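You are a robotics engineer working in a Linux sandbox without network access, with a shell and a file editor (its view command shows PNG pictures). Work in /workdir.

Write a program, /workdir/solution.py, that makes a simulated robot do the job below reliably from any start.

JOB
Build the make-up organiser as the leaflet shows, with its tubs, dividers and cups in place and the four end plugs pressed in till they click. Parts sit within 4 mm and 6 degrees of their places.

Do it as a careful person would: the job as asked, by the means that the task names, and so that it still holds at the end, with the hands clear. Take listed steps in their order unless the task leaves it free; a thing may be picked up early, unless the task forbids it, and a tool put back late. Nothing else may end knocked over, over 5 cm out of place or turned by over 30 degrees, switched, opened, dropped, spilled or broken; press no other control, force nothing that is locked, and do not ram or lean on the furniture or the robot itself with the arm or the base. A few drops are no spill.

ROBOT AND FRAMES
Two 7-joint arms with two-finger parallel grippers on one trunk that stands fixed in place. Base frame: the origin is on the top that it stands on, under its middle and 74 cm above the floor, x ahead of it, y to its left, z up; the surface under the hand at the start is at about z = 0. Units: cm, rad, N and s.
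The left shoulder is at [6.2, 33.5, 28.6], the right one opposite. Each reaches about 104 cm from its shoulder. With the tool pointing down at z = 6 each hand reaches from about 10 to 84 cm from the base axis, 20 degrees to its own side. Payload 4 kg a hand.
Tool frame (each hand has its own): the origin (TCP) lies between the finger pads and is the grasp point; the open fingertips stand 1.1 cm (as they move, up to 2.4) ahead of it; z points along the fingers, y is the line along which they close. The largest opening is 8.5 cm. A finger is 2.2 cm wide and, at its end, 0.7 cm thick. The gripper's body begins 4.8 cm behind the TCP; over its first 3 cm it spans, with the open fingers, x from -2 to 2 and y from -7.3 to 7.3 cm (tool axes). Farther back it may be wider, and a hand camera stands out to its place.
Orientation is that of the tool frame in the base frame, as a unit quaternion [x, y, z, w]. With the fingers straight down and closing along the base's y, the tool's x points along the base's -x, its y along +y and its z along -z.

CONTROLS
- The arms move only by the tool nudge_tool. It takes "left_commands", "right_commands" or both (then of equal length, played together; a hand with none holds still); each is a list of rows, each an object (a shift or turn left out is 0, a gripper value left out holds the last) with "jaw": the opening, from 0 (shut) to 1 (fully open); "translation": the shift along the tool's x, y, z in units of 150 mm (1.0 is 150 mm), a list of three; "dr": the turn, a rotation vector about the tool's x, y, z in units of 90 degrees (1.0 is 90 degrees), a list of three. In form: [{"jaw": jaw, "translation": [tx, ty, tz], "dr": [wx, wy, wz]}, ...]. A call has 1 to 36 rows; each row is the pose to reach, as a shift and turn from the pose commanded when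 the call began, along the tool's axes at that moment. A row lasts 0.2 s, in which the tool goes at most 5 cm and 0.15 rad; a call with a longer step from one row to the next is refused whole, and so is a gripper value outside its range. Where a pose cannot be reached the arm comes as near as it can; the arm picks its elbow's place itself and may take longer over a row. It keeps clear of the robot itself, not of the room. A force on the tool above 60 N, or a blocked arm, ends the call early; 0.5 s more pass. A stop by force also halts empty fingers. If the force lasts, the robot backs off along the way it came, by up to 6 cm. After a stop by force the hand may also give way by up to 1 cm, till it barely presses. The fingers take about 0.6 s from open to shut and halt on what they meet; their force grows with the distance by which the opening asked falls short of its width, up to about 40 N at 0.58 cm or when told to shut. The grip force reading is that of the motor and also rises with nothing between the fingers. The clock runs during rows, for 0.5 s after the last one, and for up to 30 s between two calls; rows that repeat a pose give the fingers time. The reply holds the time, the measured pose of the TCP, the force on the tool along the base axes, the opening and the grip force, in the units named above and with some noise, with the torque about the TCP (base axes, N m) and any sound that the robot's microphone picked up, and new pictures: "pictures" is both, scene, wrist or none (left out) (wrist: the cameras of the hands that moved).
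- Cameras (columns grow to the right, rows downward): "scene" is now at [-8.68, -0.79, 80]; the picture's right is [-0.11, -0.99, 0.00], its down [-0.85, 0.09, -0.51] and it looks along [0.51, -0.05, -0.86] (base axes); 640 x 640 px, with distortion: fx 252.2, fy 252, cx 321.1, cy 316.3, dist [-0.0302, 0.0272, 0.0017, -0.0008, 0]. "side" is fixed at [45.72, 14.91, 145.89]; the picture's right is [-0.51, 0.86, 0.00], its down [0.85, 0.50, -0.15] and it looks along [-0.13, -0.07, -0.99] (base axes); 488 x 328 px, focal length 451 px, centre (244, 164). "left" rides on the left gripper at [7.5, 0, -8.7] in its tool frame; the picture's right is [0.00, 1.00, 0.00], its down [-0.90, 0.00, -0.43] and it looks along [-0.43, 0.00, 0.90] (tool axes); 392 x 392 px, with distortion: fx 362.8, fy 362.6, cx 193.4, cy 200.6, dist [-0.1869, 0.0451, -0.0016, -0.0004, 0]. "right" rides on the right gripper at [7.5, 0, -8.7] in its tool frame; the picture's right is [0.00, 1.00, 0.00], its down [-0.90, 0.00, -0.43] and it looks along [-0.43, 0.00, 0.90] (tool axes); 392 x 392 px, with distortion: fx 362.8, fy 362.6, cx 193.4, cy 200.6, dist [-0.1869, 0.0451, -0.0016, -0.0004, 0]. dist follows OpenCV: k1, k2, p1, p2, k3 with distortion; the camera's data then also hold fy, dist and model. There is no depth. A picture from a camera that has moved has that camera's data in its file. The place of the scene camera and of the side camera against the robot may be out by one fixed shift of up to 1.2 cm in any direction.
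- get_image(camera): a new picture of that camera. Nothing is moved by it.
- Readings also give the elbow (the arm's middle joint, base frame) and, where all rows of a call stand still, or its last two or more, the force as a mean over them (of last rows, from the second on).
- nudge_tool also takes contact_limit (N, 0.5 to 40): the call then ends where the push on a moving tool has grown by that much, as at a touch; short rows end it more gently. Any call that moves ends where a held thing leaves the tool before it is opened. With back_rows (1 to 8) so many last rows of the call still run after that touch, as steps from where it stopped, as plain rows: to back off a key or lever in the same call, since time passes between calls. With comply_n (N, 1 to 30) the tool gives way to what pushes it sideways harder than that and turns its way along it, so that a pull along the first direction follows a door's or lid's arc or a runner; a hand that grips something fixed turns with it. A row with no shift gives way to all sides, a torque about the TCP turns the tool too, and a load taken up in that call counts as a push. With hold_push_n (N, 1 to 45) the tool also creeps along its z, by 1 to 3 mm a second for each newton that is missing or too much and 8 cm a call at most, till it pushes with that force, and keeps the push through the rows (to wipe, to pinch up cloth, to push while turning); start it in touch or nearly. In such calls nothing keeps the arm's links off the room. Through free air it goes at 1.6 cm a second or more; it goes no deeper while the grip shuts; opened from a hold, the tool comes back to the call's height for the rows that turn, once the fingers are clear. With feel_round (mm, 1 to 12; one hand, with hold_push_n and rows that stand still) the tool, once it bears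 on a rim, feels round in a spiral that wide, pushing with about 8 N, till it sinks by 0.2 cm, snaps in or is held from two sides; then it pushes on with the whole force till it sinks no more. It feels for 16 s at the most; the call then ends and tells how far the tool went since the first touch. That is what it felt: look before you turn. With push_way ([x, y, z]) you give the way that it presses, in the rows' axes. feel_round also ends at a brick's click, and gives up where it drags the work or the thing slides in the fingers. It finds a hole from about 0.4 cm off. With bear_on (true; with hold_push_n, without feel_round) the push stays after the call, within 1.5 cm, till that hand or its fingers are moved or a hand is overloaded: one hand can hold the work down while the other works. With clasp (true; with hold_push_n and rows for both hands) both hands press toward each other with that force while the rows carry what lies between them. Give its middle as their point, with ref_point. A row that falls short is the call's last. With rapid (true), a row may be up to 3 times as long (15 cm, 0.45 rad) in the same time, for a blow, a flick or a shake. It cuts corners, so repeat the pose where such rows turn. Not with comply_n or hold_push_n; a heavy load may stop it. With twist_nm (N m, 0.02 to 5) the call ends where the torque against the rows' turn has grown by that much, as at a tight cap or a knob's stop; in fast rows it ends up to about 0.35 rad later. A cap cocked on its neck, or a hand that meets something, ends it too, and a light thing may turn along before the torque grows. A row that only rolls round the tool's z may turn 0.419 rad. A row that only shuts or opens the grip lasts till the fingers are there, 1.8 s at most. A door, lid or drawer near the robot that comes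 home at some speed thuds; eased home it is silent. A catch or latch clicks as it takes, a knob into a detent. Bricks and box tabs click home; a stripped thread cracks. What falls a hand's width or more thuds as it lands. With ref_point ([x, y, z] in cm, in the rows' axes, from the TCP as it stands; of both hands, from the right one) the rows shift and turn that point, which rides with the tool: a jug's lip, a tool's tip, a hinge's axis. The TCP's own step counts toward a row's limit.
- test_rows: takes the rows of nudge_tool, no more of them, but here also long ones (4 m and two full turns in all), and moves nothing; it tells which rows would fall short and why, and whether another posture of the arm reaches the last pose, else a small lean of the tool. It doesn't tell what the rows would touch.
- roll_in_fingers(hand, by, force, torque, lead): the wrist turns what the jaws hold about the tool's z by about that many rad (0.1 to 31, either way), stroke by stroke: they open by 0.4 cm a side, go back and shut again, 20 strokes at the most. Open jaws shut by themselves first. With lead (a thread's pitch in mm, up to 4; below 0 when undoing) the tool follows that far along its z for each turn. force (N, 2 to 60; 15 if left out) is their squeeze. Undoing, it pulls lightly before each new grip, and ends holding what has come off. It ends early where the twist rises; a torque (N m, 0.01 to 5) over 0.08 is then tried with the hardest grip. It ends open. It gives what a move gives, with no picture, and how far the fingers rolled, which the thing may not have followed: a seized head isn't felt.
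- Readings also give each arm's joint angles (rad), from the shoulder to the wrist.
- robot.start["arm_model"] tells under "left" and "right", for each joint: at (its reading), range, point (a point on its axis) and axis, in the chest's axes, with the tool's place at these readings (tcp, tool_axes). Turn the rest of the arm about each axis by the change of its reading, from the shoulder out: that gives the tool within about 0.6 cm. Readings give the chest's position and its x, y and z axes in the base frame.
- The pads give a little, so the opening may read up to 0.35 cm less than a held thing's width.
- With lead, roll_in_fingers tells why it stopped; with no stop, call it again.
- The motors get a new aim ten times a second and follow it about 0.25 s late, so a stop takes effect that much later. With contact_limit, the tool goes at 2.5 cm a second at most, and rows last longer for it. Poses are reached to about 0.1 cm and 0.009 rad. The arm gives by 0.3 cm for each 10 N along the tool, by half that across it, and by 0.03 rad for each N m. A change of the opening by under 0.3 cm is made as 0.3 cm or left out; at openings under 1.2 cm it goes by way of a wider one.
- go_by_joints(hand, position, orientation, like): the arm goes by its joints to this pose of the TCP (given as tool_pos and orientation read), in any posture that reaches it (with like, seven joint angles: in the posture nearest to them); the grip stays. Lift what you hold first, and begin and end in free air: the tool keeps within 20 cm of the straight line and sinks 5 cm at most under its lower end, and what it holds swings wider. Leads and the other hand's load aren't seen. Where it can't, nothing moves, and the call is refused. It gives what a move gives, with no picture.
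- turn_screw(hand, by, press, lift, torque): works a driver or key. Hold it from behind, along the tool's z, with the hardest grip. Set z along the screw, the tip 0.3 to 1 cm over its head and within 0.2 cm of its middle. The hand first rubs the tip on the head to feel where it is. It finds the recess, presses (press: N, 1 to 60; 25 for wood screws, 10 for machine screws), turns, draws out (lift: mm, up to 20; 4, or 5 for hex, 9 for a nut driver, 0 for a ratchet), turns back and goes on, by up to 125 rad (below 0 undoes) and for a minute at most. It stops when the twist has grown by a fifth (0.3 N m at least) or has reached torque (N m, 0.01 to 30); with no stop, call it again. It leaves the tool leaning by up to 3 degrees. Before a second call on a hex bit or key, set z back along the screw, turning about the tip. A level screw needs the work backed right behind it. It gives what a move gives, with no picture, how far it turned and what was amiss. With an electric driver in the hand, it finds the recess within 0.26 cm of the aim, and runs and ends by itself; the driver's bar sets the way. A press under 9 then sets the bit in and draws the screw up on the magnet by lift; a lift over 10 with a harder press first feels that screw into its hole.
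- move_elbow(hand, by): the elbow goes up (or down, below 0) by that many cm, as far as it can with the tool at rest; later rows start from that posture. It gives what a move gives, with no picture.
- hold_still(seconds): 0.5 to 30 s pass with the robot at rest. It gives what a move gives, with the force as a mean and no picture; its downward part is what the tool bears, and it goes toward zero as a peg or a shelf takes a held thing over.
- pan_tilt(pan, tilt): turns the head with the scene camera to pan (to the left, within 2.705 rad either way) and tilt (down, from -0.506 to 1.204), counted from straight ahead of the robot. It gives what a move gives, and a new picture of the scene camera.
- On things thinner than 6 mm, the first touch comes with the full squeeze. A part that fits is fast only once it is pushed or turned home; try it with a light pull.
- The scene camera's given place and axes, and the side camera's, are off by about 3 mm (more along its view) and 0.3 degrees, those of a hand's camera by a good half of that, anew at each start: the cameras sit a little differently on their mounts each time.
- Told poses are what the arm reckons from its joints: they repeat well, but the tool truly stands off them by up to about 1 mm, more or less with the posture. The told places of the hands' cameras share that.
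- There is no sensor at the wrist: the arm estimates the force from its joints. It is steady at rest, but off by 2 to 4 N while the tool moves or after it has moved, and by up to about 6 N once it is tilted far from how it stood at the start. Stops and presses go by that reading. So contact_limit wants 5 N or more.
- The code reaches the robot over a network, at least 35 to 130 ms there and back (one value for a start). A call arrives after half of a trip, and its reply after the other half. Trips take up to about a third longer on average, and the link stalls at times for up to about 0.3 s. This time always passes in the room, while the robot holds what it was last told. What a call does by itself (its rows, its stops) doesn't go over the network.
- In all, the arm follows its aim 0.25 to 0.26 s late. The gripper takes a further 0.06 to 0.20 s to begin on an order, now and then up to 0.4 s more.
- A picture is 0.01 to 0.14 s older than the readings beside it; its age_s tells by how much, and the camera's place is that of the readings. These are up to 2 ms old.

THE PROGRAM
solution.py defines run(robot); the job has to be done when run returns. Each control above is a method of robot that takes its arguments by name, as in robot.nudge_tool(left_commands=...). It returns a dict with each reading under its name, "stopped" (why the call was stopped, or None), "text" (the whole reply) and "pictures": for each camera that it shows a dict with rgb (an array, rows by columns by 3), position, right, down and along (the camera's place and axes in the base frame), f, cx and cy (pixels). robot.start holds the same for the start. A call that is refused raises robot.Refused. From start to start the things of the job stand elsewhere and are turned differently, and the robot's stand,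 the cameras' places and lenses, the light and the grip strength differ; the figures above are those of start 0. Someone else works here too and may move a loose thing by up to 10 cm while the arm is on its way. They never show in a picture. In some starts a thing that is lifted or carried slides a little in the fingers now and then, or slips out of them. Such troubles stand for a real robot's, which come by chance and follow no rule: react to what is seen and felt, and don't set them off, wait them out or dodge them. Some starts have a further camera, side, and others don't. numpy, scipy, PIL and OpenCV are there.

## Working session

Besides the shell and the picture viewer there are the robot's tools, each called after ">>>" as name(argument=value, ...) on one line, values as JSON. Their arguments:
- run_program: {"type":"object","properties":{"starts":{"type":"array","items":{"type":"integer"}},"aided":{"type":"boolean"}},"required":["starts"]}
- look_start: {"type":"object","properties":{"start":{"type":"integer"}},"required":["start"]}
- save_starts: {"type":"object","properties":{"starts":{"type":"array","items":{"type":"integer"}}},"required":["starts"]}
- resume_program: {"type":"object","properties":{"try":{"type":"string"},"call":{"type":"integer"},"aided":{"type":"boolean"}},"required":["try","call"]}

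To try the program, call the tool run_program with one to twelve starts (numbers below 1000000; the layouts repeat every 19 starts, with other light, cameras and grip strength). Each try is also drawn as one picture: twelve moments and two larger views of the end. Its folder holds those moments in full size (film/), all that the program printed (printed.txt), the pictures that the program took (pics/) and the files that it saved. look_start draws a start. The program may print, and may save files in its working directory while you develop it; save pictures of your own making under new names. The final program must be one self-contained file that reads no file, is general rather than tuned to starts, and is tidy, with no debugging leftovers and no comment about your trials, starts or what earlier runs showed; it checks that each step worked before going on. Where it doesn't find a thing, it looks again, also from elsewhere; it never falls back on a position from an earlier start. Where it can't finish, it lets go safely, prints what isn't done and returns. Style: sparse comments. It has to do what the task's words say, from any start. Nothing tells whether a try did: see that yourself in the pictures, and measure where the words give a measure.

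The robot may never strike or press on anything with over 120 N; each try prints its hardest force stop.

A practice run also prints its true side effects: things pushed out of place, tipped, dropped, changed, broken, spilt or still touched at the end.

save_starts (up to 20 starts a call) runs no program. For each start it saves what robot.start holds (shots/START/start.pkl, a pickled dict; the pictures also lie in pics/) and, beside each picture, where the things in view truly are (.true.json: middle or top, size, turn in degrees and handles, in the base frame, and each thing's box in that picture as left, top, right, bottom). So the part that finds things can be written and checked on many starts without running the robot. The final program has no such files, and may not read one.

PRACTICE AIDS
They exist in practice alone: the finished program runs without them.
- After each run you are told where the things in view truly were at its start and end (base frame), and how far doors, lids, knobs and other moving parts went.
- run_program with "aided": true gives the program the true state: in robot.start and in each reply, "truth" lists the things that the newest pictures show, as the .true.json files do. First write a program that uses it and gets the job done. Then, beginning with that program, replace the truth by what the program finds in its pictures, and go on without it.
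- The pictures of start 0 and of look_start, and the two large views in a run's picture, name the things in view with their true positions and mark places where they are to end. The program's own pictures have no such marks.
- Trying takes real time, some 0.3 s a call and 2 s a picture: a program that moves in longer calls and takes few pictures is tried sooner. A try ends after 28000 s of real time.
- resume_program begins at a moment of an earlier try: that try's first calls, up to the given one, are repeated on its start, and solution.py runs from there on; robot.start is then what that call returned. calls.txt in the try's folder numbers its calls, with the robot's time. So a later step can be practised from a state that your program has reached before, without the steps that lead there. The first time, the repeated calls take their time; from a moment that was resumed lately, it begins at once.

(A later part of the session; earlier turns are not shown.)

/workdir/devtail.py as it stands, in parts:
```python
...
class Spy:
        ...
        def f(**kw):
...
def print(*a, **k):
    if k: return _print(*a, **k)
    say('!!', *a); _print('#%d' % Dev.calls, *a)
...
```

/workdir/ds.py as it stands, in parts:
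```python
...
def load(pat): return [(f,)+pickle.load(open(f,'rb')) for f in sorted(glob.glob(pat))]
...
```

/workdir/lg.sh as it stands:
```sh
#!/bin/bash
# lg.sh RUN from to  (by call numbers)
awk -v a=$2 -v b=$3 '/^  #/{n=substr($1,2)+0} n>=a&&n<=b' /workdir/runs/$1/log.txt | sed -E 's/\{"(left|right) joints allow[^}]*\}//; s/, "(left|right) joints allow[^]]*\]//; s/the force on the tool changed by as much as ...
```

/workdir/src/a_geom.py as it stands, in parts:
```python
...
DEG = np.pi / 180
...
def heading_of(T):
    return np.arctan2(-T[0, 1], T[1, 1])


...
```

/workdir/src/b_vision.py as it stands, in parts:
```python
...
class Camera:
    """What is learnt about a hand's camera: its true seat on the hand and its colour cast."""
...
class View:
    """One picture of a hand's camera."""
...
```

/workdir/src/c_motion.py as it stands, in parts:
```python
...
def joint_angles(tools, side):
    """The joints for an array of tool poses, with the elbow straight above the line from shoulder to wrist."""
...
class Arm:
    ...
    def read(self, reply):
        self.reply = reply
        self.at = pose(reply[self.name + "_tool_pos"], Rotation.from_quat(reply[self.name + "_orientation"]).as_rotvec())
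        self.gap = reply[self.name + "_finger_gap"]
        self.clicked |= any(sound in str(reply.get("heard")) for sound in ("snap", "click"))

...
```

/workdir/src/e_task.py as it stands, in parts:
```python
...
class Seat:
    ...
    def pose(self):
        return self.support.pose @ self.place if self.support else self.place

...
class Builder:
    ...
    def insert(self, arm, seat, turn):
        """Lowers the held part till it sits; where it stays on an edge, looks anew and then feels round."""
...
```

```bash
cd /workdir && cat src/e_task.py
```

```text
# ---------------------------------------------------------------- the leaflet, and how parts are held

def pair(x, z):
    return [(x, 0, z), (-x, 0, z)]


def corners_at(z):
    return [(x, y, z) for x, y in SOCKETS]


# kind, what it goes on, its places there, how deep it enters
STEPS = [("tub", "base", pair(4.09, 0.8), 0.3),
         ("post", "base", corners_at(0.8), 1.8),
         ("grooved shelf", "base", [(0, 0, 7.9)], 1.4),
         ("divider", "grooved shelf", pair(3.4, 1.8), 1.6),
         ("post", "grooved shelf", corners_at(1.8), 1.6),
         ("ringed shelf", "grooved shelf", [(0, 0, 8.9)], 1.4),
         ("plug", "ringed shelf", corners_at(2.2), 1.2),
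         ("cup", "ringed shelf", pair(4.2, 1.8), 0.8)]

ALL_ROUND, ALONG_X, ALONG_Y = range(0, 360, 15), (0, 180), (90, 270)
RIM = (0.3, 1.45, [((0, s * 6.35, 3.4), ALONG_X) for s in SIGNS])
# width between the fingers, how far they reach below the top, and the points on the top with the tool's headings
HOLDS = {"post": (1.6, 2.8, [((0, 0, 8.5), ALL_ROUND)]),
         "plug": (2.5, 1.15, [((0, 0, 2.5), ALL_ROUND)]),
         "cup": (5.0, 2.6, [((0, 0, 6), ALL_ROUND)]),
         "tub": (0.25, 2.2, [((0, s * 4.37, 4), ALONG_X) for s in SIGNS] + [((s * 3.47, 0, 4), ALONG_Y) for s in SIGNS]),
         "divider": (0.36, 2.0, [((0, y, 4.2), ALONG_Y) for y in (0, 2, -2, 3.5, -3.5)]),
         "grooved shelf": RIM, "ringed shelf": RIM}
TILTS, STEEP_TILTS = (np.array(tilts) * DEG for tilts in ((0, 15, -15, 25, -25, 35, -35), (45, -45, 60, -60, 75, -75, 90, -90)))
FINGER_HALF, PLAY = 1.1, 1.3


def flip(kind):
    """Turns a part over about its middle."""
    return pose(SHAPES[kind].middle) @ DOWN @ pose(-SHAPES[kind].middle)


def grasps(kind):
    """Groups of tool poses in the part's frame, each with a handicap; the steep ones are for parts that lie."""
    width, depth, sites = HOLDS[kind]

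    def group(tilt, depth):
        sin, cos = abs(np.sin(tilt)), np.cos(tilt)
        if abs(tilt) < 40 * DEG:
            across, down = (depth / 2 - 0.9 * sin) * sin / cos, depth - 0.9 * sin
        else:
            across, down = min(width / 2 - 0.2, 1.3) - FINGER_HALF * cos, depth - FINGER_HALF * sin
        tool = pointing((np.sign(tilt) * across, 0, -down), 0, tilt) @ pose((0, 0, -fingertip(width)))
        return np.array([pose(top) @ spin(heading * DEG) @ tool for top, headings in sites for heading in headings])

    off_centre = np.array([0.15 * np.hypot(*top[:2]) for top, headings in sites for _ in headings])
    for tilt in np.r_[TILTS, STEEP_TILTS] if kind in ROUND else TILTS:
        by_corner = 40 * DEG < abs(tilt) < 50 * DEG
        yield off_centre + 0.5 * (tilt < 0) + by_corner * (3 if kind == "plug" else 0.5), group(tilt, depth)
        if kind in ROUND:
            yield 1 + by_corner, flip(kind) @ group(tilt, 2.3 if kind == "plug" else depth)


def turns(kind):
    """The turns after which a part looks the same."""
    spins = [spin(angle * DEG) for angle in (ALL_ROUND if kind in ROUND else ALONG_X)]
    return np.array(spins + [T @ flip(kind) for T in spins if kind == "post"])


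def strain(tools, arm, terrain, points):
    """Per tool pose, how awkward it is for the joints and how tight for the hand; inf where it won't do."""
    cost = np.where((abs(tools[:, 2, 1]) < 0.35) & (tools[:, 2, 2] < 0.05), 1.5 * np.arccos(-0.9999 * tools[:, 2, 2]) ** 2, np.inf)
    fine = np.isfinite(cost)
    if fine.any():
        room = np.minimum(joint_room(tools[fine], arm.side), joint_room(pose((0, 0, 8)) @ tools[fine], arm.side))
        cost[fine] += np.where(room > 0, 2 * ramp(room, 0.4, 0) ** 2, np.inf)
    fine = np.isfinite(cost)
    if fine.any():
        lift = terrain.lift(tools[fine], points)
        cost[fine] += np.where((lift[0] > 0) | (lift[-1] > TALL / 2), np.inf, np.array([3, 1, 0.3]) @ ramp(lift[1:], 0, 2))
    return cost


class Seat:
    """A place for a part, on a support or (with none) anywhere on the table."""

    def __init__(self, kind, place, support=None, depth=0):
        self.kind, self.place, self.support, self.depth = kind, place, support, depth

    @property
    def pose(self):
        return self.support.pose @ self.place if self.support else self.place

    def holds(self, part, proud=0.22):
        """Whether a measured part sits here."""
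        shift = apply(inverse(self.pose), part.middle) - part.shape.middle
        upright = abs(part.pose[2, 2]) if part.kind == "post" else part.pose[2, 2]
        return part.score > 0.4 and np.hypot(*shift[:2]) < 0.28 and -0.3 < shift[2] < proud and upright > np.cos(5 * DEG)


# ---------------------------------------------------------------- the work

# where the cameras look from: x, y (on the arm's side), the tool's heading (toward that side) and tilt
SURVEY = [(x, y, -90, -25) for x, y in ((30, 41), (48, 42), (46, 23), (42, 5), (28, 5), (30, 23))]
WIDER_SURVEY = [(34, 48, 180, 0), (38, 28, 180, 0), (36, 8, 180, 0), (46, 4, 180, -10), (38, 14, -90, 0),
                (50, 30, -135, -25), (48, 44, 135, -10), (36, 42, 110, 0)]
MOST_TROUBLES, MOST_IN_A_ROW = 20, 6


class Builder:
    def __init__(self, robot):
        self.robot = robot
        self.arms = [Arm(robot, "left", 1), Arm(robot, "right", -1)]
        self.scene = Scene()
        self.troubles = self.in_a_row = 0
        self.dice = np.random.default_rng(0)

    def other(self, arm):
        return self.arms[arm is self.arms[0]]

    def terrain(self, arm, but=None):
        return self.scene.terrain(self.other(arm), but)

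    def reach(self, arm, target, gap=None, look=False):
        path = route(arm.aim, target, arm.side, self.terrain(arm), arm.points(max(arm.gap, gap or 0)), bool(arm.load))
        if path is None:
            raise Trouble(f"the {arm.name} arm finds no free way")
        return arm.go(path, gap, look)

    def park(self, arm):
        if distance(arm.aim, arm.home) > 1:
            self.reach(arm, arm.home)

    def travel(self, arm, target, gap=None, look=False):
        self.park(self.other(arm))
        return self.reach(arm, target, gap, look)

    def wake(self, arms):
        for arm in arms:
            arm.move(raised(arm.aim, 37 - arm.aim[2, 3]))
        for arm in arms:
            arm.unwind(pointing((34, 33 * arm.side, 37), np.pi))
            arm.move(arm.home, OPEN)

    # ------------------------------------------------------------ looking

    def glance(self, arm, target):
        """A list with the view from that pose, or none if it is out of reach."""
        self.park(self.other(arm))
        path = route(arm.aim, target, arm.side, self.terrain(arm), arm.points(OPEN), False)
        return [arm.go(path, OPEN, True)] if path and joint_room([target], arm.side)[0] > 0 else []

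    def sweep(self, stations):
        return [view for arm in self.arms for x, y, heading, tilt in stations
                for view in self.glance(arm, pointing((x, y * arm.side, 35), arm.side * heading * DEG, tilt * DEG))]

    def viewpoint(self, arm, tool, part, terrain=None):
        """A pose turned much like the tool from which the camera sees the whole part."""
        size = np.ptp(part.shape.corners, axis=0).max()
        tilt = np.clip(-np.arcsin(tool[2, 0]), -35 * DEG, 35 * DEG)
        tool = pointing((0, 0, 0), heading_of(tool), tilt)
        aside = np.clip(-tilt, (10 + 0.5 * size) * DEG, 26 * DEG)
        ray = tool[:3, :3] @ (-np.sin(aside), 0, np.cos(aside))
        start = pose(part.middle - apply(tool, MOUNT[:3, 3])) @ tool
        tools = np.array([pose(-reach * ray) @ start for reach in np.arange(14 + 0.7 * size, 45, 1.5)])
        clear = (terrain or self.terrain(arm)).lift(tools, arm.points(OPEN))[-1] < 0
        good = clear & (joint_room(tools, arm.side) > 0) & (tools[:, 2, 3] > 12.5)
        return tools[good.argmax()] if good.any() else None

    def look_at(self, arm, tool, part):
        target = self.viewpoint(arm, tool, part)
        return self.travel(arm, raised(tool, 12) if target is None else target, OPEN, True)

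    def look_round(self, part, count):
        """Near views of a part from different sides, those first that the organiser doesn't block."""
        arm = self.arms[int(part.middle[1] < 0)]
        terrain, views = self.terrain(arm), []
        tools = [self.viewpoint(arm, pointing((0, 0, 0), heading * DEG), part, terrain) for heading in range(0, 360, 30)]
        tools = [T for T in tools if T is not None]

        def merit(T):
            eye = apply(T, MOUNT[:3, 3])
            blocked = any(other.shape.hides(apply(inverse(other.pose), [part.middle]), apply(inverse(other.pose), eye), 0)[0]
                          for other in self.scene.built if other is not part)
            return min([np.linalg.norm(eye - view.eye) for view in views] + [12]) - 0.2 * distance(T, part.pose) - 20 * blocked

        while tools and len(views) < count:
            views += self.glance(arm, tools.pop(np.argmax([merit(T) for T in tools])))
        return views

    def search(self, views):
        """Finds the missing parts, with more and more pictures while any is missing."""
        scene = self.scene

        def scan(views, platform=None):
            visited = []
            for part in scene.discover(views, platform):
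                if len(visited) < 3 and scene.is_new(part) and all(np.linalg.norm(part.middle - at) > 3 for at in visited):
                    visited.append(part.middle)
                    scene.discover(self.look_round(part, 3), platform)
            return not any(map(scene.missing, STOCK))

        if scan(views):
            return
        if scene.built:
            near = self.look_round(scene.top, 4)
            self.adopt_seated(near)
            shelves = [part for part in scene.loose if part.kind in FLOORS]
            if scan(near, scene.top) or scan(near) or any(scan(views, shelf) for shelf in shelves):
                return
        scan(self.sweep(WIDER_SURVEY))

    def adopt_seated(self, views):
        """Counts as built a missing part that is seen in its seat."""
        for seat in self.open_seats():
            part = self.measure_seated(seat, views)
            if self.scene.missing(seat.kind) and part.score > SURE and seat.holds(part, 0.8 if seat.kind == "plug" else 0.22):
                self.scene.built.append(Part(seat.kind, seat.pose))

    def survey(self):
        scene, views = self.scene, self.sweep(SURVEY)
        if not scene.built:
            for arm in self.arms:
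                arm.camera.calibrate([view for view in views if view.camera is arm.camera])
            scene.learn_room(views)
        else:
            scene.find_stack(views)
        scene.recheck(views)
        self.search(views)
        if not scene.built:
            raise Trouble("the base is not to be seen")
        scene.set_bounds()

    def locate(self, part, views, shift):
        T, score = settle(part.kind, part.pose, views, self.scene.cover(part), shift)
        self.note("locate", (T - part.pose)[:3, 3], T[:3, 3], round(score, 2))
        if score < 0.4:
            self.scene.loose.remove(part)
            raise Trouble(f"the {part.kind} isn't where it was")
        part.pose = T

    def check_grip(self, arm, view):
        """Measures how the part sits in the fingers, in which it may have slid down."""
        frame = view.tool @ pose((0, 0, fingertip(arm.gap) - 0.8))
        fits = []
        for slid in (0, 0.35, 0.7, 1.05, 1.4):
            spread = (0.15, 0.15, 0.15 if slid else 0.06, 0.015, 0.015, 0.015)
            T, score = fit(arm.load.shape, raised(view.tool @ arm.grip, -slid), [view], spread, (0, 1), frame)
            fits.append((score - 0.04 * (slid > 0) - 0.02 * slid, T))
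        score, T = max(fits, key=lambda found: found[0])
        self.note("grip", np.array([found[0] for found in fits]), (T - view.tool @ arm.grip)[:3, 3])
        if score > 0.35:
            arm.grip = inverse(view.tool) @ T

    def check_stack(self, view, support, shift):
        if self.scene.measure_stack([view], support, shift) < 0.35:
            raise Trouble("the organiser isn't where it was")

    def measure_seated(self, seat, views):
        shape = SHAPES[seat.kind]
        cover = [(part.shape, part.pose) for part in self.scene.built if not seat.holds(part)]
        return Part(seat.kind, *fit(shape, seat.pose, views, (0.2, 0.2, 0.9, 0.02, 0.02, 0.02), (0, 1, 2), cover=cover))

    # ------------------------------------------------------------ planning

    def best_put(self, arm, grasp, seat, terrain, points):
        """The cost of seating a part that is so held, and the part's turn there."""
        costs = strain(seat.pose @ turns(seat.kind) @ grasp, arm, terrain, points)
        return costs.min(), turns(seat.kind)[costs.argmin()]

    def best_picks(self, arm, parts, points):
        """For each way of holding such a part, the cost of the easiest pick, the part and the grasp."""
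        picks = {}
        for part in parts:
            terrain = self.terrain(arm, part)
            crossing = 4 * ramp(-arm.side * part.middle[1], 0, 25)
            # posts that stand in the way of a divider go first
            later = 0.15 * min([distance(part.pose, other.pose) for other in self.scene.loose if other.kind == "divider"] + [12])
            for n, (handicap, group) in enumerate(grasps(part.kind)):
                costs = strain(part.pose @ group, arm, terrain, points) + handicap + crossing + later
                for i, cost in enumerate(costs + self.in_a_row * self.dice.random(len(costs))):
                    way = n, 0 if part.kind in ROUND else i
                    if cost < picks.get(way, [np.inf])[0]:
                        picks[way] = cost, part, group[i]
        return picks.values()

    def jobs(self, parts, seats):
        """The ways to bring one of the parts to one of the seats, easiest first: arm, part, grasp, seat, turn."""
        options, points = [], hand_points(HOLDS[parts[0].kind][0] + PLAY)
        for arm in self.arms:
            terrain = self.terrain(arm, parts[0] if len(parts) == 1 else None)
            for (cost, part, grasp), seat in product(self.best_picks(arm, parts, points), seats):
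                put, turn = self.best_put(arm, grasp, seat, terrain, points)
                options.append((cost + put + 0.3 * (distance(arm.aim, arm.home) < 1), arm, part, grasp, seat, turn))
        return [job for cost, *job in sorted(options, key=lambda option: option[0]) if cost < np.inf]

    def spare_seats(self, kind, rest):
        T = resting(kind, rest)
        radius = np.linalg.norm(apply(T, SHAPES[kind].corners)[:, :2], axis=1).max()
        headings = [0] if kind in ROUND and rest == UPRIGHT else range(0, 360, 45)
        return [Seat(kind, spot @ spin(heading * DEG) @ T) for spot in self.scene.free_spots(radius + 0.5) for heading in headings]

    def open_seats(self):
        """The empty seats of the first step that isn't done."""
        for kind, on, places, depth in STEPS:
            support = next(part for part in self.scene.built if part.kind == on)
            seats = [Seat(kind, pose(place), support, depth) for place in places]
            seats = [seat for seat in seats if not any(part.kind == kind and seat.holds(part) for part in self.scene.built)]
            if seats:
                return seats
        return []

    # ------------------------------------------------------------ handling

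    def pick(self, arm, part, grasp, width):
        views = [self.look_at(arm, part.pose @ grasp, part)]
        self.locate(part, views, 0.9)
        over = part.corners[:, 2].max() + 1.2 - apply(part.pose @ grasp, hand_points(width + PLAY))[:, 2].min()
        views.append(self.travel(arm, raised(part.pose @ grasp, over), width + PLAY, True))
        self.locate(part, views, 0.4)
        if not arm.feel(part.pose @ grasp, 0.45, 8) and distance(arm.at, part.pose @ grasp) > 0.3:
            raise Trouble(f"the fingers met something at the {part.kind}")
        arm.jaws(0)
        if abs(arm.gap - width + 0.05) > 0.25:
            arm.jaws(width + PLAY)
            raise Trouble(f"the fingers missed the {part.kind}")
        self.scene.take(part)
        arm.load, arm.grip, arm.origin = part, inverse(arm.at) @ part.pose, part.pose
        arm.move(raised(arm.aim, 2.2), step=0.8)

    def align(self, arm, seat, turn):
        """Brings the part just over its seat, by what the camera sees of both; returns the tool's pose when seated."""
        for _ in range(3):
            hover = raised(seat.pose @ turn @ inverse(arm.grip), seat.depth + 1.2)
            far = distance(arm.aim, hover) > 3
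            view = self.travel(arm, hover, look=True) if far else arm.move(hover, look=True, step=0.6)
            self.check_grip(arm, view)
            if seat.support and "shelf" not in seat.kind:
                held = [(arm.load.shape, view.tool @ arm.grip)]
                self.scene.measure_stack([view], seat.support, 0.25 if seat.kind == "tub" else 0.6, cover=held)
            target = seat.pose @ turn @ inverse(arm.grip)
            if np.hypot(*(target - hover)[:2, 3]) < 0.35:
                break
        return target

    def lower(self, arm, target, depth):
        entry = raised(target, min(depth + 0.4, arm.aim[2, 3] - target[2, 3]))
        arm.follow(between(arm.aim, entry, 0.25) + between(entry, raised(target, -0.5), 0.2), contact_limit=10 if depth else 5)

    def insert(self, arm, seat, turn):
        """Lowers the held part till it sits; where it stays on an edge, looks anew and then feels round."""
        for attempt in range(4):
            target = self.align(arm, seat, turn)
            self.lower(arm, target, seat.depth)
            for feel in ({}, {"feel_round": 3})[:1 + (attempt > 0)]:
                arm.push(14 if feel else 10, **feel)
                self.note("pushed", (arm.at - target)[:3, 3])
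                if arm.at[2, 3] - target[2, 3] < max(0.17, seat.depth - 0.45):
                    return
        if seat.kind != "tub":
            raise Trouble(f"the {seat.kind} doesn't go into its place")

    def let_go(self, arm):
        part, arm.load = arm.load, None
        arm.jaws(arm.gap + PLAY)
        over = part.corners[:, 2].max() + 0.8 - apply(arm.aim, arm.points())[:, 2].min()
        arm.move(raised(arm.aim, np.clip(over, 1, 6)), step=1.2)

    def lay_down(self, arm, seat, turn):
        self.lower(arm, self.align(arm, seat, turn), 1.6 * len(holder(seat.kind, seat.pose)) * (seat.kind == "divider"))
        arm.load.pose = settled(seat.kind, seat.pose)
        self.scene.loose.append(arm.load)
        self.let_go(arm)

    def inspect(self, arm, seat, proud):
        """Counts the part as built if it is seen to sit in its seat."""
        view = self.look_at(arm, arm.aim, Part(seat.kind, seat.pose))
        self.scene.measure_stack([view], seat.support, 0.6)
        part = self.measure_seated(seat, [view])
        self.note("seated", apply(inverse(seat.pose), part.middle) - part.shape.middle, round(part.score, 2))
        return seat.holds(part, proud), part

    def press(self, arm, plug):
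        """Presses a plug with the shut fingers, ever harder, till it clicks."""
        top = apply(plug.pose, (0, 0, 2.5))
        tools = np.array([pointing(top, heading * DEG, tilt) @ pose((-0.9 * np.sign(tilt), 0, -fingertip(0)))
                          for tilt in TILTS for heading in ALL_ROUND])
        cost = strain(pose((0, 0, 0.5)) @ tools, arm, self.terrain(arm, plug), hand_points(0))
        cost += [4 * T[2, 0] ** 2 + 0.1 * np.linalg.norm(turn_of(inverse(arm.aim) @ T)) for T in tools]
        tool = tools[cost.argmin()]
        self.travel(arm, raised(tool, 2.2), 0)
        arm.feel(raised(tool, -0.5), 0.25, 6)
        for force in (22, 34, 45):
            if not arm.clicked:
                arm.push(force)
        if not arm.clicked:
            arm.follow(between(arm.aim, raised(arm.aim, -0.25), 0.05))
        arm.move(raised(tool, 2.5), step=1)

    def fit_part(self, arm, part, grasp, seat, turn):
        scene = self.scene
        if part.kind == "tub" or part.kind in FLOORS or not -0.6 < (seat.pose @ turn @ grasp)[2, 0] < 0.1:
            self.check_stack(self.look_at(arm, seat.pose @ turn @ grasp, seat.support), seat.support, 0.8)
        if not arm.load:
            self.pick(arm, part, grasp, HOLDS[part.kind][0])
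        arm.clicked = False
        self.insert(arm, seat, turn)
        part.pose = seat.pose
        scene.built.append(part)
        self.let_go(arm)
        seated, seen = self.inspect(arm, seat, 0.8 if part.kind == "plug" else 0.22)
        if seated and part.kind == "plug":
            self.press(arm, part)
            seated, seen = self.inspect(arm, seat, 0.22)
        if not seated:
            scene.built.remove(part)
            raise Trouble(f"the {part.kind} doesn't sit in its place")

    def rearrange(self, parts, seats):
        """Lays a part that can't go straight to its seat so that it can."""
        kind = parts[0].kind
        for rest in (UPRIGHT, ON_SIDE)[:1 + (kind in ROUND)]:
            for arm, part, grasp, spot, turn in self.jobs(parts, self.spare_seats(kind, rest))[:8]:
                if self.jobs([Part(kind, spot.pose)], seats):
                    self.pick(arm, part, grasp, HOLDS[kind][0])
                    return self.lay_down(arm, spot, turn)
        raise Trouble(f"no {kind} can be brought to its place")

    def advance(self, seats):
        parts = [part for part in self.scene.loose if part.kind == seats[0].kind]
        if not parts:
            raise Trouble(f"no {seats[0].kind} is to be found")
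        for job in self.jobs(parts, seats)[:1]:
            self.fit_part(*job)
            self.in_a_row = 0
            return
        self.rearrange(parts, seats)

    def put_away(self, arm):
        """Sets down what the hand holds, on a free spot or where it came from."""
        kind, terrain = arm.load.kind, self.terrain(arm)
        seats = [Seat(kind, arm.origin)]
        if kind in ROUND:
            seats = self.spare_seats(kind, UPRIGHT) + self.spare_seats(kind, ON_SIDE) or seats
        points = hand_points(arm.gap + PLAY)
        puts = [self.best_put(arm, inverse(arm.grip), seat, terrain, points) for seat in seats]
        best = np.argmin([cost + 3 * (seat.pose[2, 2] < 0.9) for (cost, _), seat in zip(puts, seats)])
        self.lay_down(arm, seats[best], puts[best][1])

    def recover(self):
        for arm in self.arms:
            if arm.load:
                self.put_away(arm)
            try:
                self.park(arm)
            except Trouble:
                self.wake([arm])

    def build(self):
        surveyed = bool(self.scene.built)
        while self.troubles < MOST_TROUBLES and self.in_a_row < MOST_IN_A_ROW:
            try:
                if not surveyed:
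                    self.recover()
                    self.survey()
                    surveyed = True
                seats = self.open_seats()
                if not seats:
                    break
                self.advance(seats)
            except (Trouble, self.robot.Refused) as trouble:
                print(f"Trouble: {trouble}.")
                self.troubles, self.in_a_row, surveyed = self.troubles + 1, self.in_a_row + 1, False


def run(robot):
    builder = Builder(robot)
    builder.wake(builder.arms)
    builder.build()
    builder.recover()
    todo = [f"{STOCK[kind] - sum(part.kind == kind for part in builder.scene.built)} x {kind}" for kind in STOCK
            if sum(part.kind == kind for part in builder.scene.built) < STOCK[kind]]
    print("Not done: " + ", ".join(todo) if todo else "The organiser is built.")
```

```bash
cd /workdir && for s in 0 2 3 4 5 6 7 8 9 10; do echo "--- $s"; cat runs/014_start$s/printed.txt | cut -c1-130 | head -24; done; ./lg.sh 014_start9 150 166
```

```text
--- 0
#32 Trouble: the tub doesn't sit in its place.
#58 Trouble: the tub doesn't sit in its place.
#84 Trouble: the tub doesn't sit in its place.
#111 Trouble: the tub doesn't sit in its place.
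#152 Trouble: the tub doesn't sit in its place.
#179 Trouble: the tub doesn't sit in its place.
#206 Trouble: the tub doesn't sit in its place.
#233 Trouble: the tub doesn't sit in its place.
#285 Trouble: row 1 steps farther than a row can; nothing moved.
#288 Trouble: row 1 steps farther than a row can; nothing moved.
#291 Trouble: row 1 steps farther than a row can; nothing moved.
#294 Trouble: row 1 steps farther than a row can; nothing moved.
#297 Trouble: row 1 steps farther than a row can; nothing moved.
#300 Trouble: row 1 steps farther than a row can; nothing moved.
           ~~~~~~~~~~~~^^
Refused: row 1 steps farther than a row can; nothing moved

#303 calls 303 real 1167 s
--- 2
#103 Trouble: the part slipped out of the fingers.
#301 Trouble: row 1 steps farther than a row can; nothing moved.
#336 The organiser is built.
#336 calls 336 real 1523 s
--- 3
#185 Trouble: the part slipped out of the fingers.
#261 Trouble: the plug doesn't sit in its place.
#296 Trouble: no plug can be brought to its place.
#310 Trouble: no plug can be brought to its place.
#324 Trouble: no plug can be brought to its place.
#338 Trouble: no plug can be brought to its place.
#352 Trouble: no plug can be brought to its place.
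#366 Trouble: no plug can be brought to its place.
#367 Not done: 2 x cup, 1 x plug
#367 calls 367 real 1673 s
--- 4
#99 Trouble: the part slipped out of the fingers.
#228 Trouble: the right arm was stopped: stopped in row 13 (right hand): the arm was blocked (upper arm on something outside); the
#252 Trouble: the part slipped out of the fingers.
^^^^^^^^^^^^^^^^^^^
  File "solution.py", line 529, in paint
    return (total / weight).astype(np.float32)
           ^^^^^^^^^^^^^^^^^^^^^^^
AttributeError: 'float' object has no attribute 'astype'

#278 calls 278 real 1316 s
--- 5
#195 Trouble: the part slipped out of the fingers.
#211 Trouble: the post isn't where it was.
#226 Trouble: the post isn't where it was.
#241 Trouble: the post isn't where it was.
#317 Trouble: the part slipped out of the fingers.
#334 Trouble: the plug isn't where it was.
#375 Trouble: no plug can be brought to its place.
#414 Trouble: the plug doesn't sit in its place.
#429 Trouble: the right arm was stopped: stopped in row 19 (right hand): the arm was blocked (upper arm on something outside); the
#476 Trouble: row 1 steps farther than a row can; nothing moved.
#480 Trouble: row 1 steps farther than a row can; nothing moved.
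#484 Trouble: row 1 steps farther than a row can; nothing moved.
#488 Trouble: row 1 steps farther than a row can; nothing moved.
#492 Trouble: row 1 steps farther than a row can; nothing moved.
#496 Trouble: row 1 steps farther than a row can; nothing moved.
           ~~~~~~~~~~~~^^
Refused: row 1 steps farther than a row can; nothing moved

#500 calls 500 real 2196 s
--- 6
#214 Trouble: the right arm was stopped: stopped in row 23 (right hand): the arm was blocked (upper arm on something outside); the
#228 Trouble: the right arm was stopped: stopped in row 18 (right hand): the arm was blocked (upper arm on something outside); the
#308 Trouble: the cup doesn't sit in its place.
#342 The organiser is built.
#342 calls 342 real 1536 s
--- 7
^^^^^^^^^^^^^^^^^^^
  File "solution.py", line 529, in paint
    return (total / weight).astype(np.float32)
           ^^^^^^^^^^^^^^^^^^^^^^^
AttributeError: 'float' object has no attribute 'astype'

#23 calls 23 real 192 s
--- 8
#196 Trouble: the fingers missed the plug.
#262 Trouble: the plug doesn't sit in its place.
^^^^^^^^^^^^^^^^^^^
  File "solution.py", line 529, in paint
    return (total / weight).astype(np.float32)
           ^^^^^^^^^^^^^^^^^^^^^^^
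AttributeError: 'float' object has no attribute 'astype'

#276 calls 276 real 1281 s
--- 9
#162 Trouble: row 1 steps farther than a row can; nothing moved.
#189 Trouble: row 1 steps farther than a row can; nothing moved.
#192 Trouble: row 1 steps farther than a row can; nothing moved.
#195 Trouble: row 1 steps farther than a row can; nothing moved.
#198 Trouble: row 1 steps farther than a row can; nothing moved.
#201 Trouble: row 1 steps farther than a row can; nothing moved.
           ~~~~~~~~~~~~^^
Refused: row 1 steps farther than a row can; nothing moved

#204 calls 204 real 875 s
--- 10
#129 Trouble: the divider doesn't sit in its place.
#229 Trouble: the ringed shelf doesn't sit in its place.
#244 Trouble: the organiser is not to be seen.
#258 Trouble: the organiser is not to be seen.
#272 Trouble: the organiser is not to be seen.
#286 Trouble: the organiser is not to be seen.
#300 Trouble: the organiser is not to be seen.
#301 Not done: 1 x ringed shelf, 2 x cup, 4 x plug
#301 calls 301 real 1360 s
 #150 482/693s r n3 at [28.88 13.97 17.88] F [-2. -2. .] gap 2.96 
 #151 484/694s r n4 at [28.94 13.88 20.99] F [-1. -3. .] gap 2.96 
 #152 486/697s r n6 at [30.3 13.45 24.39] F [-2. -2. 1.] gap 8.47 
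 fit44 measure_stack v[152] d [. .01 -. ] r [-. . -.1] s .74 at [35.6 5.54 7.9 ]
 fit45 measure_seated v[152] d [-.12 .05 -.1 ] r [.1 .3 -. ] s .75 at [28.4 14.2 9.59]
 seated [.13 . -.1 ] .75
== post after call 152
 job left pos68[23.2 42. 4.7] tilt 15 in part 15
 #153 491/702s r n21 at [28.1 -41.93 37.1 ] F [-2. 1. 2.] gap 8.47 
 #154 495/706s l n17 at [23.35 42.1 15.67] F [-1. -2. -1.] gap 8.53 
 locate [.04 .13 -.01] [23.24 42.15 .49] .75
 #155 497/709s l n6 at [23.52 42.47 12.73] F [. . 1.] gap 2.89 
 locate [-. -.02 -.01] [23.24 42.13 .47] .74
 #156 500/712s l n12 {lim8} at [23.53 42.47 8.91] F [-. -2. -1.] gap 2.89 
 #157 502/714s l n3 at [23.53 42.47 8.9 ] F [-. -2. -.] gap 1.60 
 #158 503/716s l n4 at [23.48 42.4 11.1 ] F [. . -2.] gap 1.60 
 #159 510/726s l n31 at [36.4 11.04 23.33] F [. -1. -1.] gap 1.60 
 #160 511/728s l n19 at [36.83 10.32 23.3 ] F [. -2. .] gap 1.60 
 fit46 check_grip v[160] d [-.02 -. -.01] r [.2 . -. ] s .61 at [37.07 10.74 14.89]
 grip [.61 .25 .15 .19 .06] [.03 -. .02]
 fit47 measure_stack v[160] d [.02 -.11 -.01] r [-. . .1] s .72 at [35.62 5.43 7.89]
 #161 514/731s l n36 {lim10} at [37.2 9.93 23.34] F [-. -3. -.] gap 1.60 
 #162_tool REFUSED row 1 steps farther than a row can; nothing moved
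!! Trouble: row 1 steps farther than a row can; nothing moved.
== recover after call 162
 #163 520/740s l n26 at [40.35 39.07 10.1 ] F [1. -1. -1.] gap 1.60 
 fit48 check_grip v[163] d [-. . .01] r [-. .1 . ] s .70 at [40.01 39.4 1.69]
 grip [.7 .25 .24 .2 .19] [-. -.01 -. ]
 #164 522/744s l n11 {lim5} at [40.43 39.04 8.9 ] F [1. -2. 1.] gap 1.60 {"row 10: touch"}
 #165 524/746s l n3 at [40.43 39.04 8.9 ] F [1. -1. .] gap 2.92 
 #166 525/747s l n4 at [40.37 39.06 12.24] F [. -1. -1.] gap 2.92 
```

```bash
cd /workdir && grep -E '^  #(15[4-9]|16[0-3]) ' runs/014_start9/log.txt | cut -c1-600; python3 - <<'E'
import pickle,numpy as np
for n in (154,155,159,160,163):
    p,r,h,_,_=pickle.load(open('/workdir/runs/014_start9/x%03d.pkl'%n,'rb'))
    print(n,r[h+'_joint angles'],r[h+'_orientation'],r[h+'_elbow'])
    if n==160: print(r['text'][:1500])
E
sed -n 159,163p runs/014_start9/calls.txt | cut -c1-300
```

```text
  #154 495/706s nudge l n17  at [23.35 42.1  15.67] F [-1. -2. -1.] gap 8.53 
  #155 497/709s nudge l n6  at [23.52 42.47 12.73] F [0. 0. 1.] gap 2.89 
  #156 500/712s nudge l n12 {'contact_limit': 8} at [23.53 42.47  8.91] F [-0. -2. -1.] gap 2.89 
  #157 502/714s nudge l n3  at [23.53 42.47  8.9 ] F [-0. -2. -0.] gap 1.60 
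  #158 503/716s nudge l n4  at [23.48 42.4  11.1 ] F [ 0.  0. -2.] gap 1.60 
  #159 510/726s nudge l n31  at [36.4  11.04 23.33] F [ 0. -1. -1.] gap 1.60 
  #160 511/728s nudge l n19  at [36.83 10.32 23.3 ] F [ 0. -2.  0.] gap 1.60 
  #161 514/731s nudge l n36 {'contact_limit': 10} at [37.2   9.93 23.34] F [-0. -3. -0.] gap 1.60 
  #162 nudge_tool REFUSED row 1 steps farther than a row can; nothing moved
  #163 520/740s nudge l n26  at [40.35 39.07 10.1 ] F [ 1. -1. -1.] gap 1.60 
154 [1.536, -0.34, 1.969, 2.313, 0.251, 0.948, -0.639] [0.897, 0.424, -0.118, 0.053] [6.89, 46.49, 68.4]
155 [1.648, -0.435, 2.073, 2.349, 0.361, 0.852, -0.737] [0.897, 0.424, -0.118, 0.052] [8.8, 50.01, 67.0]
159 510.2 s nudge_tool
160 510.9 s nudge_tool
161 513.6 s nudge_tool
162 519.7 s nudge_tool
163 522.4 s nudge_toolTraceback (most recent call last):
  File "<stdin>", line 3, in <module>
FileNotFoundError: [Errno 2] No such file or directory: '/workdir/runs/014_start9/x159.pkl'
```

```bash
cd /workdir && ls runs/014_start9/x*.pkl | tail -8; cat > /tmp/a.py <<'E'
import sys; sys.path.insert(0,'/workdir')
import pickle,glob,numpy as np
src=''.join(open(f).read() for f in sorted(glob.glob('/workdir/src/*.py')))
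exec(src)
np.set_printoptions(precision=2,suppress=True,linewidth=200)
for n in (152,154,155,160,163):
    p,r,h,_,_=pickle.load(open('/workdir/runs/014_start9/x%03d.pkl'%n,'rb'))
    T=pose(r[h+'_tool_pos'],Rotation.from_quat(r[h+'_orientation']).as_rotvec())
    print(n,np.array(r[h+'_joint angles']),r[h+'_orientation'],r[h+'_elbow'],joint_angles([T],1 if h=='left' else -1)[0], heading_of(T)/DEG)
    if n==160: print(r['text'][:1500])
E
python3 /tmp/a.py
```

```text
runs/014_start9/x182.pkl
runs/014_start9/x183.pkl
runs/014_start9/x187.pkl
runs/014_start9/x190.pkl
runs/014_start9/x193.pkl
runs/014_start9/x196.pkl
runs/014_start9/x199.pkl
runs/014_start9/x202.pkl
152 [ 0.93  0.64  0.15  1.25 -0.5   1.45 -1.08] [0.957, -0.191, -0.213, -0.042] [21.61, -12.99, 62.2] [ 0.85  0.65  0.    1.24 -0.42  1.42 -1.14] 157.43866551188074
154 [ 1.54 -0.34  1.97  2.31  0.25  0.95 -0.64] [0.897, 0.424, -0.118, 0.053] [6.89, 46.49, 68.4] [-0.59  0.18  0.    2.29 -0.09  0.93 -0.23] -129.43820774017053
155 [ 1.65 -0.43  2.07  2.35  0.36  0.85 -0.74] [0.897, 0.424, -0.118, 0.052] [8.8, 50.01, 67.0] [-0.6   0.26  0.    2.32 -0.09  0.81 -0.22] -129.45143057788195
160 [ 3.06 -0.74  1.66  1.8   0.88  1.57  0.45] [-0.513, 0.849, 0.066, 0.113] [34.01, 33.92, 60.01] [0.83 0.31 0.   1.78 0.27 1.16 1.1 ] 62.25490751031182
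t: 510.9
left_tool_pos: [36.83, 10.32, 23.3]
left_orientation: [-0.513, 0.849, 0.066, 0.113]
left_ft_force: [0.4, -1.6, 0.0]
left_ft_torque: [0.1, 0.08, 0.04]
left_finger_gap: 1.6
left_finger_force: 40.0
left_joint angles: [3.065, -0.742, 1.663, 1.805, 0.883, 1.571, 0.454]
left_elbow: [34.01, 33.92, 60.01]
left hand out of reach, approached as far as the arm can: row 1 (row 1: joint 1 at its end (1 is at the shoulder); short by 0.6 cm and 0.035 rad)
right_tool_pos: [28.11, -41.91, 37.1]
right_orientation: [1.0, 0.0, 0.0, 0.002]
right_ft_force: [-2.1, 0.5, 1.5]
right_ft_torque: [-0.13, -0.45, 0.21]
right_finger_gap: 8.47
right_finger_force: 0.0
right_joint angles: [0.513, -0.272, 0.649, 1.829, 0.168, 1.531, 0.112]
right_elbow: [-3.2, -38.91, 69.19]
left joints allow a turn about the tool's z of: [2.618, -3.491]
chest position: [-0.01, 0.0, 28.58]
chest axes: [[1.0, 0.0, 0.0], [0.0, 1.0, 0.0], [0.0, 0.0, 1.0]]
163 [ 2.38 -0.81  2.04  2.    0.91  1.21 -0.03] [0.915, -0.383, -0.12, -0.05] [28.81, 52.71, 58.02] [-0.01  0.52  0.    1.97  0.25  0.85  0.62] 134.5768047879588
```

```bash
cd /workdir && cat > lib.py <<'E'
import sys,pickle,glob,numpy as np
exec(''.join(open(f).read() for f in sorted(glob.glob('/workdir/src/*.py'))))
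np.set_printoptions(precision=2,suppress=True,linewidth=200)
def load(run,n):
    return pickle.load(open('/workdir/runs/%s/x%03d.pkl'%(run,n),'rb'))
def nums(run): return sorted(int(f[-7:-4]) for f in glob.glob('/workdir/runs/%s/x???.pkl'%run))
def toolof(r,h): return pose(r[h+'_tool_pos'],Rotation.from_quat(r[h+'_orientation']).as_rotvec())
def view(run,n):
    p,r,h,m,c=load(run,n); cam=Camera(); cam.mount,cam.cast=m,c
    v=View(dict(r,pictures={h:p}),h,cam); v.n=n; v.r=r; v.h=h; return v
E
cat > /tmp/a.py <<'E'
from lib import *
for run,a,b in (('014_start6',190,232),('014_start9',100,156)):
  for n in nums(run):
    if a<=n<=b:
        p,r,h,_,_=load(run,n); T=toolof(r,h)
        print(n,h[0],T[:3,3].round(0),int(heading_of(T)/DEG),np.array(r[h+'_joint angles']),np.array(r[h+'_elbow']).round(0),joint_angles([T],1 if h=='left' else -1)[0][[0,1,4,6]])
E
PYTHONPATH=. python3 /tmp/a.py; grep -E '^  #(21[2-7]|22[6-9]) ' runs/014_start6/log.txt | cut -c1-330
```

```text
  #212 636/945s nudge r n4  at [38.53 15.6  25.19] F [-1.  1. -1.] gap 0.00 
  #213 638/949s nudge r n6  at [37.51 20.05 26.91] F [-0. -0.  1.] gap 8.52 
  #214 644/955s nudge r n23  at [ 28.1  -41.44  37.19] F [-1.  0. -1.] gap 8.52 {'stopped': 'stopped in row 23 (right hand): the arm was blocked (upper arm on something outside); the commanded pose is now the measured one', 'hardest press of base, trunk or arm so far': '70 N', 'stops so far': 1}
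  #215 650/961s nudge l n26  at [30.07 40.91 35.16] F [-2. -0.  2.] gap 8.52 {'hardest press of base, trunk or arm so far': '70 N', 'stops so far': 1}
  #216 653/964s nudge l n10  at [48.1  41.94 35.25] F [-2. -2.  0.] gap 8.52 {'hardest press of base, trunk or arm so far': '70 N', 'stops so far': 1}
  #217 656/968s nudge l n11  at [46.06 22.95 35.13] F [-1. -0.  1.] gap 8.52 {'hardest press of base, trunk or arm so far': '70 N', 'stops so far': 1}
  #226 685/1000s nudge r n9  at [28.   -4.98 34.99] F [-1.  1. -0.] gap 8.52 {'hardest press of base, trunk or arm so far': '70 N', 'stops so far': 1}
  #227 688/1004s nudge r n10  at [ 29.95 -22.99  34.98] F [-1.  0. -1.] gap 8.52 {'hardest press of base, trunk or arm so far': '70 N', 'stops so far': 1}
  #228 694/1011s nudge r n24  at [ 28.59 -37.17  36.6 ] F [-1. -0.  0.] gap 8.52 {'stopped': 'stopped in row 18 (right hand): the arm was blocked (upper arm on something outside); the commanded pose is now the measured one', 'hardest press of base, trunk or arm so far': '70 N', 'stops so far': 2}
  #229 696/1013s nudge r n8  at [ 28.47 -37.8   36.77] F [-1.  1.  0.] gap 8.52 {'stopped': 'stopped in row 4 (right hand): the arm was blocked (upper arm on something outside); the commanded pose is now the measured one', 'hardest press of base, trunk or arm so far': '70 N', 'stops so far': 3}Traceback (most recent call last):
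  File "/tmp/a.py", line 1, in <module>
    from lib import *
  File "/workdir/lib.py", line 2, in <module>
    exec(''.join(open(f).read() for f in sorted(glob.glob('/workdir/src/*.py'))))
    ~~~~^^^^^^^^^^^^^^^^^^^^^^^^^^^^^^^^^^^^^^^^^^^^^^^^^^^^^^^^^^^^^^^^^^^^^^^^^
  File "<string>", line 4, in <module>
ModuleNotFoundError: No module named 'cv2'
```

```bash
cd /workdir && python3 - <<'E'
import pickle,numpy as np
s=pickle.load(open('shots/0/start.pkl','rb'))
for h in ('left','right'):
    m=s['arm_model'][h]
    for k,v in (m.items() if isinstance(m,dict) else enumerate(m)):
        if isinstance(v,list) and isinstance(v[0],dict):
            for j in v: print(h,j)
        else: print(h,k,v)
E
```

```text
left at [0.47578, 0.51644, -0.28135, 1.37288, 0.14539, 1.27322, 2.37661]
left range [[-3.05433, 3.05433], [-2.19911, 2.19911], [-3.05433, 3.05433], [0.03491, 2.53073], [-3.05433, 3.05433], [-2.04204, 2.04204], [-3.05433, 3.05433]]
left point [[6.0, 33.0, -12.83], [6.25, 33.48, 0.0], [15.77, 29.29, 18.3], [24.59, 24.05, 36.68], [38.55, 9.79, 30.63], [45.84, 2.77, 27.52], [45.83, 2.78, 10.77]]
left axis [[0.0, 0.0, -1.0], [0.4581, 0.8889, 0.0], [0.439, -0.2262, 0.8696], [0.6547, 0.7433, -0.1371], [0.6896, -0.6617, -0.2942], [0.6926, 0.7213, 0.0013], [0.0002, 0.0016, -1.0]]
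left slides [False, False, False, False, False, False, False]
left tcp [45.83, 2.8, -3.43]
left tool_axes [[-1.0, 0.0002, -0.0002], [0.0002, 1.0, 0.0016], [0.0002, 0.0016, -1.0]]
right at [0.64141, 0.49882, 1.2418, 1.46171, -0.47072, 1.51111, -2.55307]
right range [[-3.05433, 3.05433], [-2.19911, 2.19911], [-3.05433, 3.05433], [0.03491, 2.53073], [-3.05433, 3.05433], [-2.04204, 2.04204], [-3.05433, 3.05433]]
right point [[6.0, -33.0, -12.83], [6.32, -33.43, 0.0], [14.77, -27.92, 18.48], [23.13, -21.42, 36.67], [40.74, -32.48, 35.17], [49.55, -38.33, 34.55], [49.58, -38.33, 17.81]]
right axis [[0.0, 0.0, 1.0], [-0.5983, 0.8013, 0.0], [-0.3833, -0.2862, -0.8782], [0.4726, 0.7561, -0.4527], [-0.8306, 0.5539, 0.058], [0.5548, 0.832, 0.0001], [-0.0014, 0.0008, 1.0]]
right slides [False, False, False, False, False, False, False]
right tcp [49.6, -38.34, 3.6]
right tool_axes [[-1.0, -0.0004, -0.0013], [-0.0004, 1.0, -0.0008], [0.0014, -0.0008, -1.0]]
```

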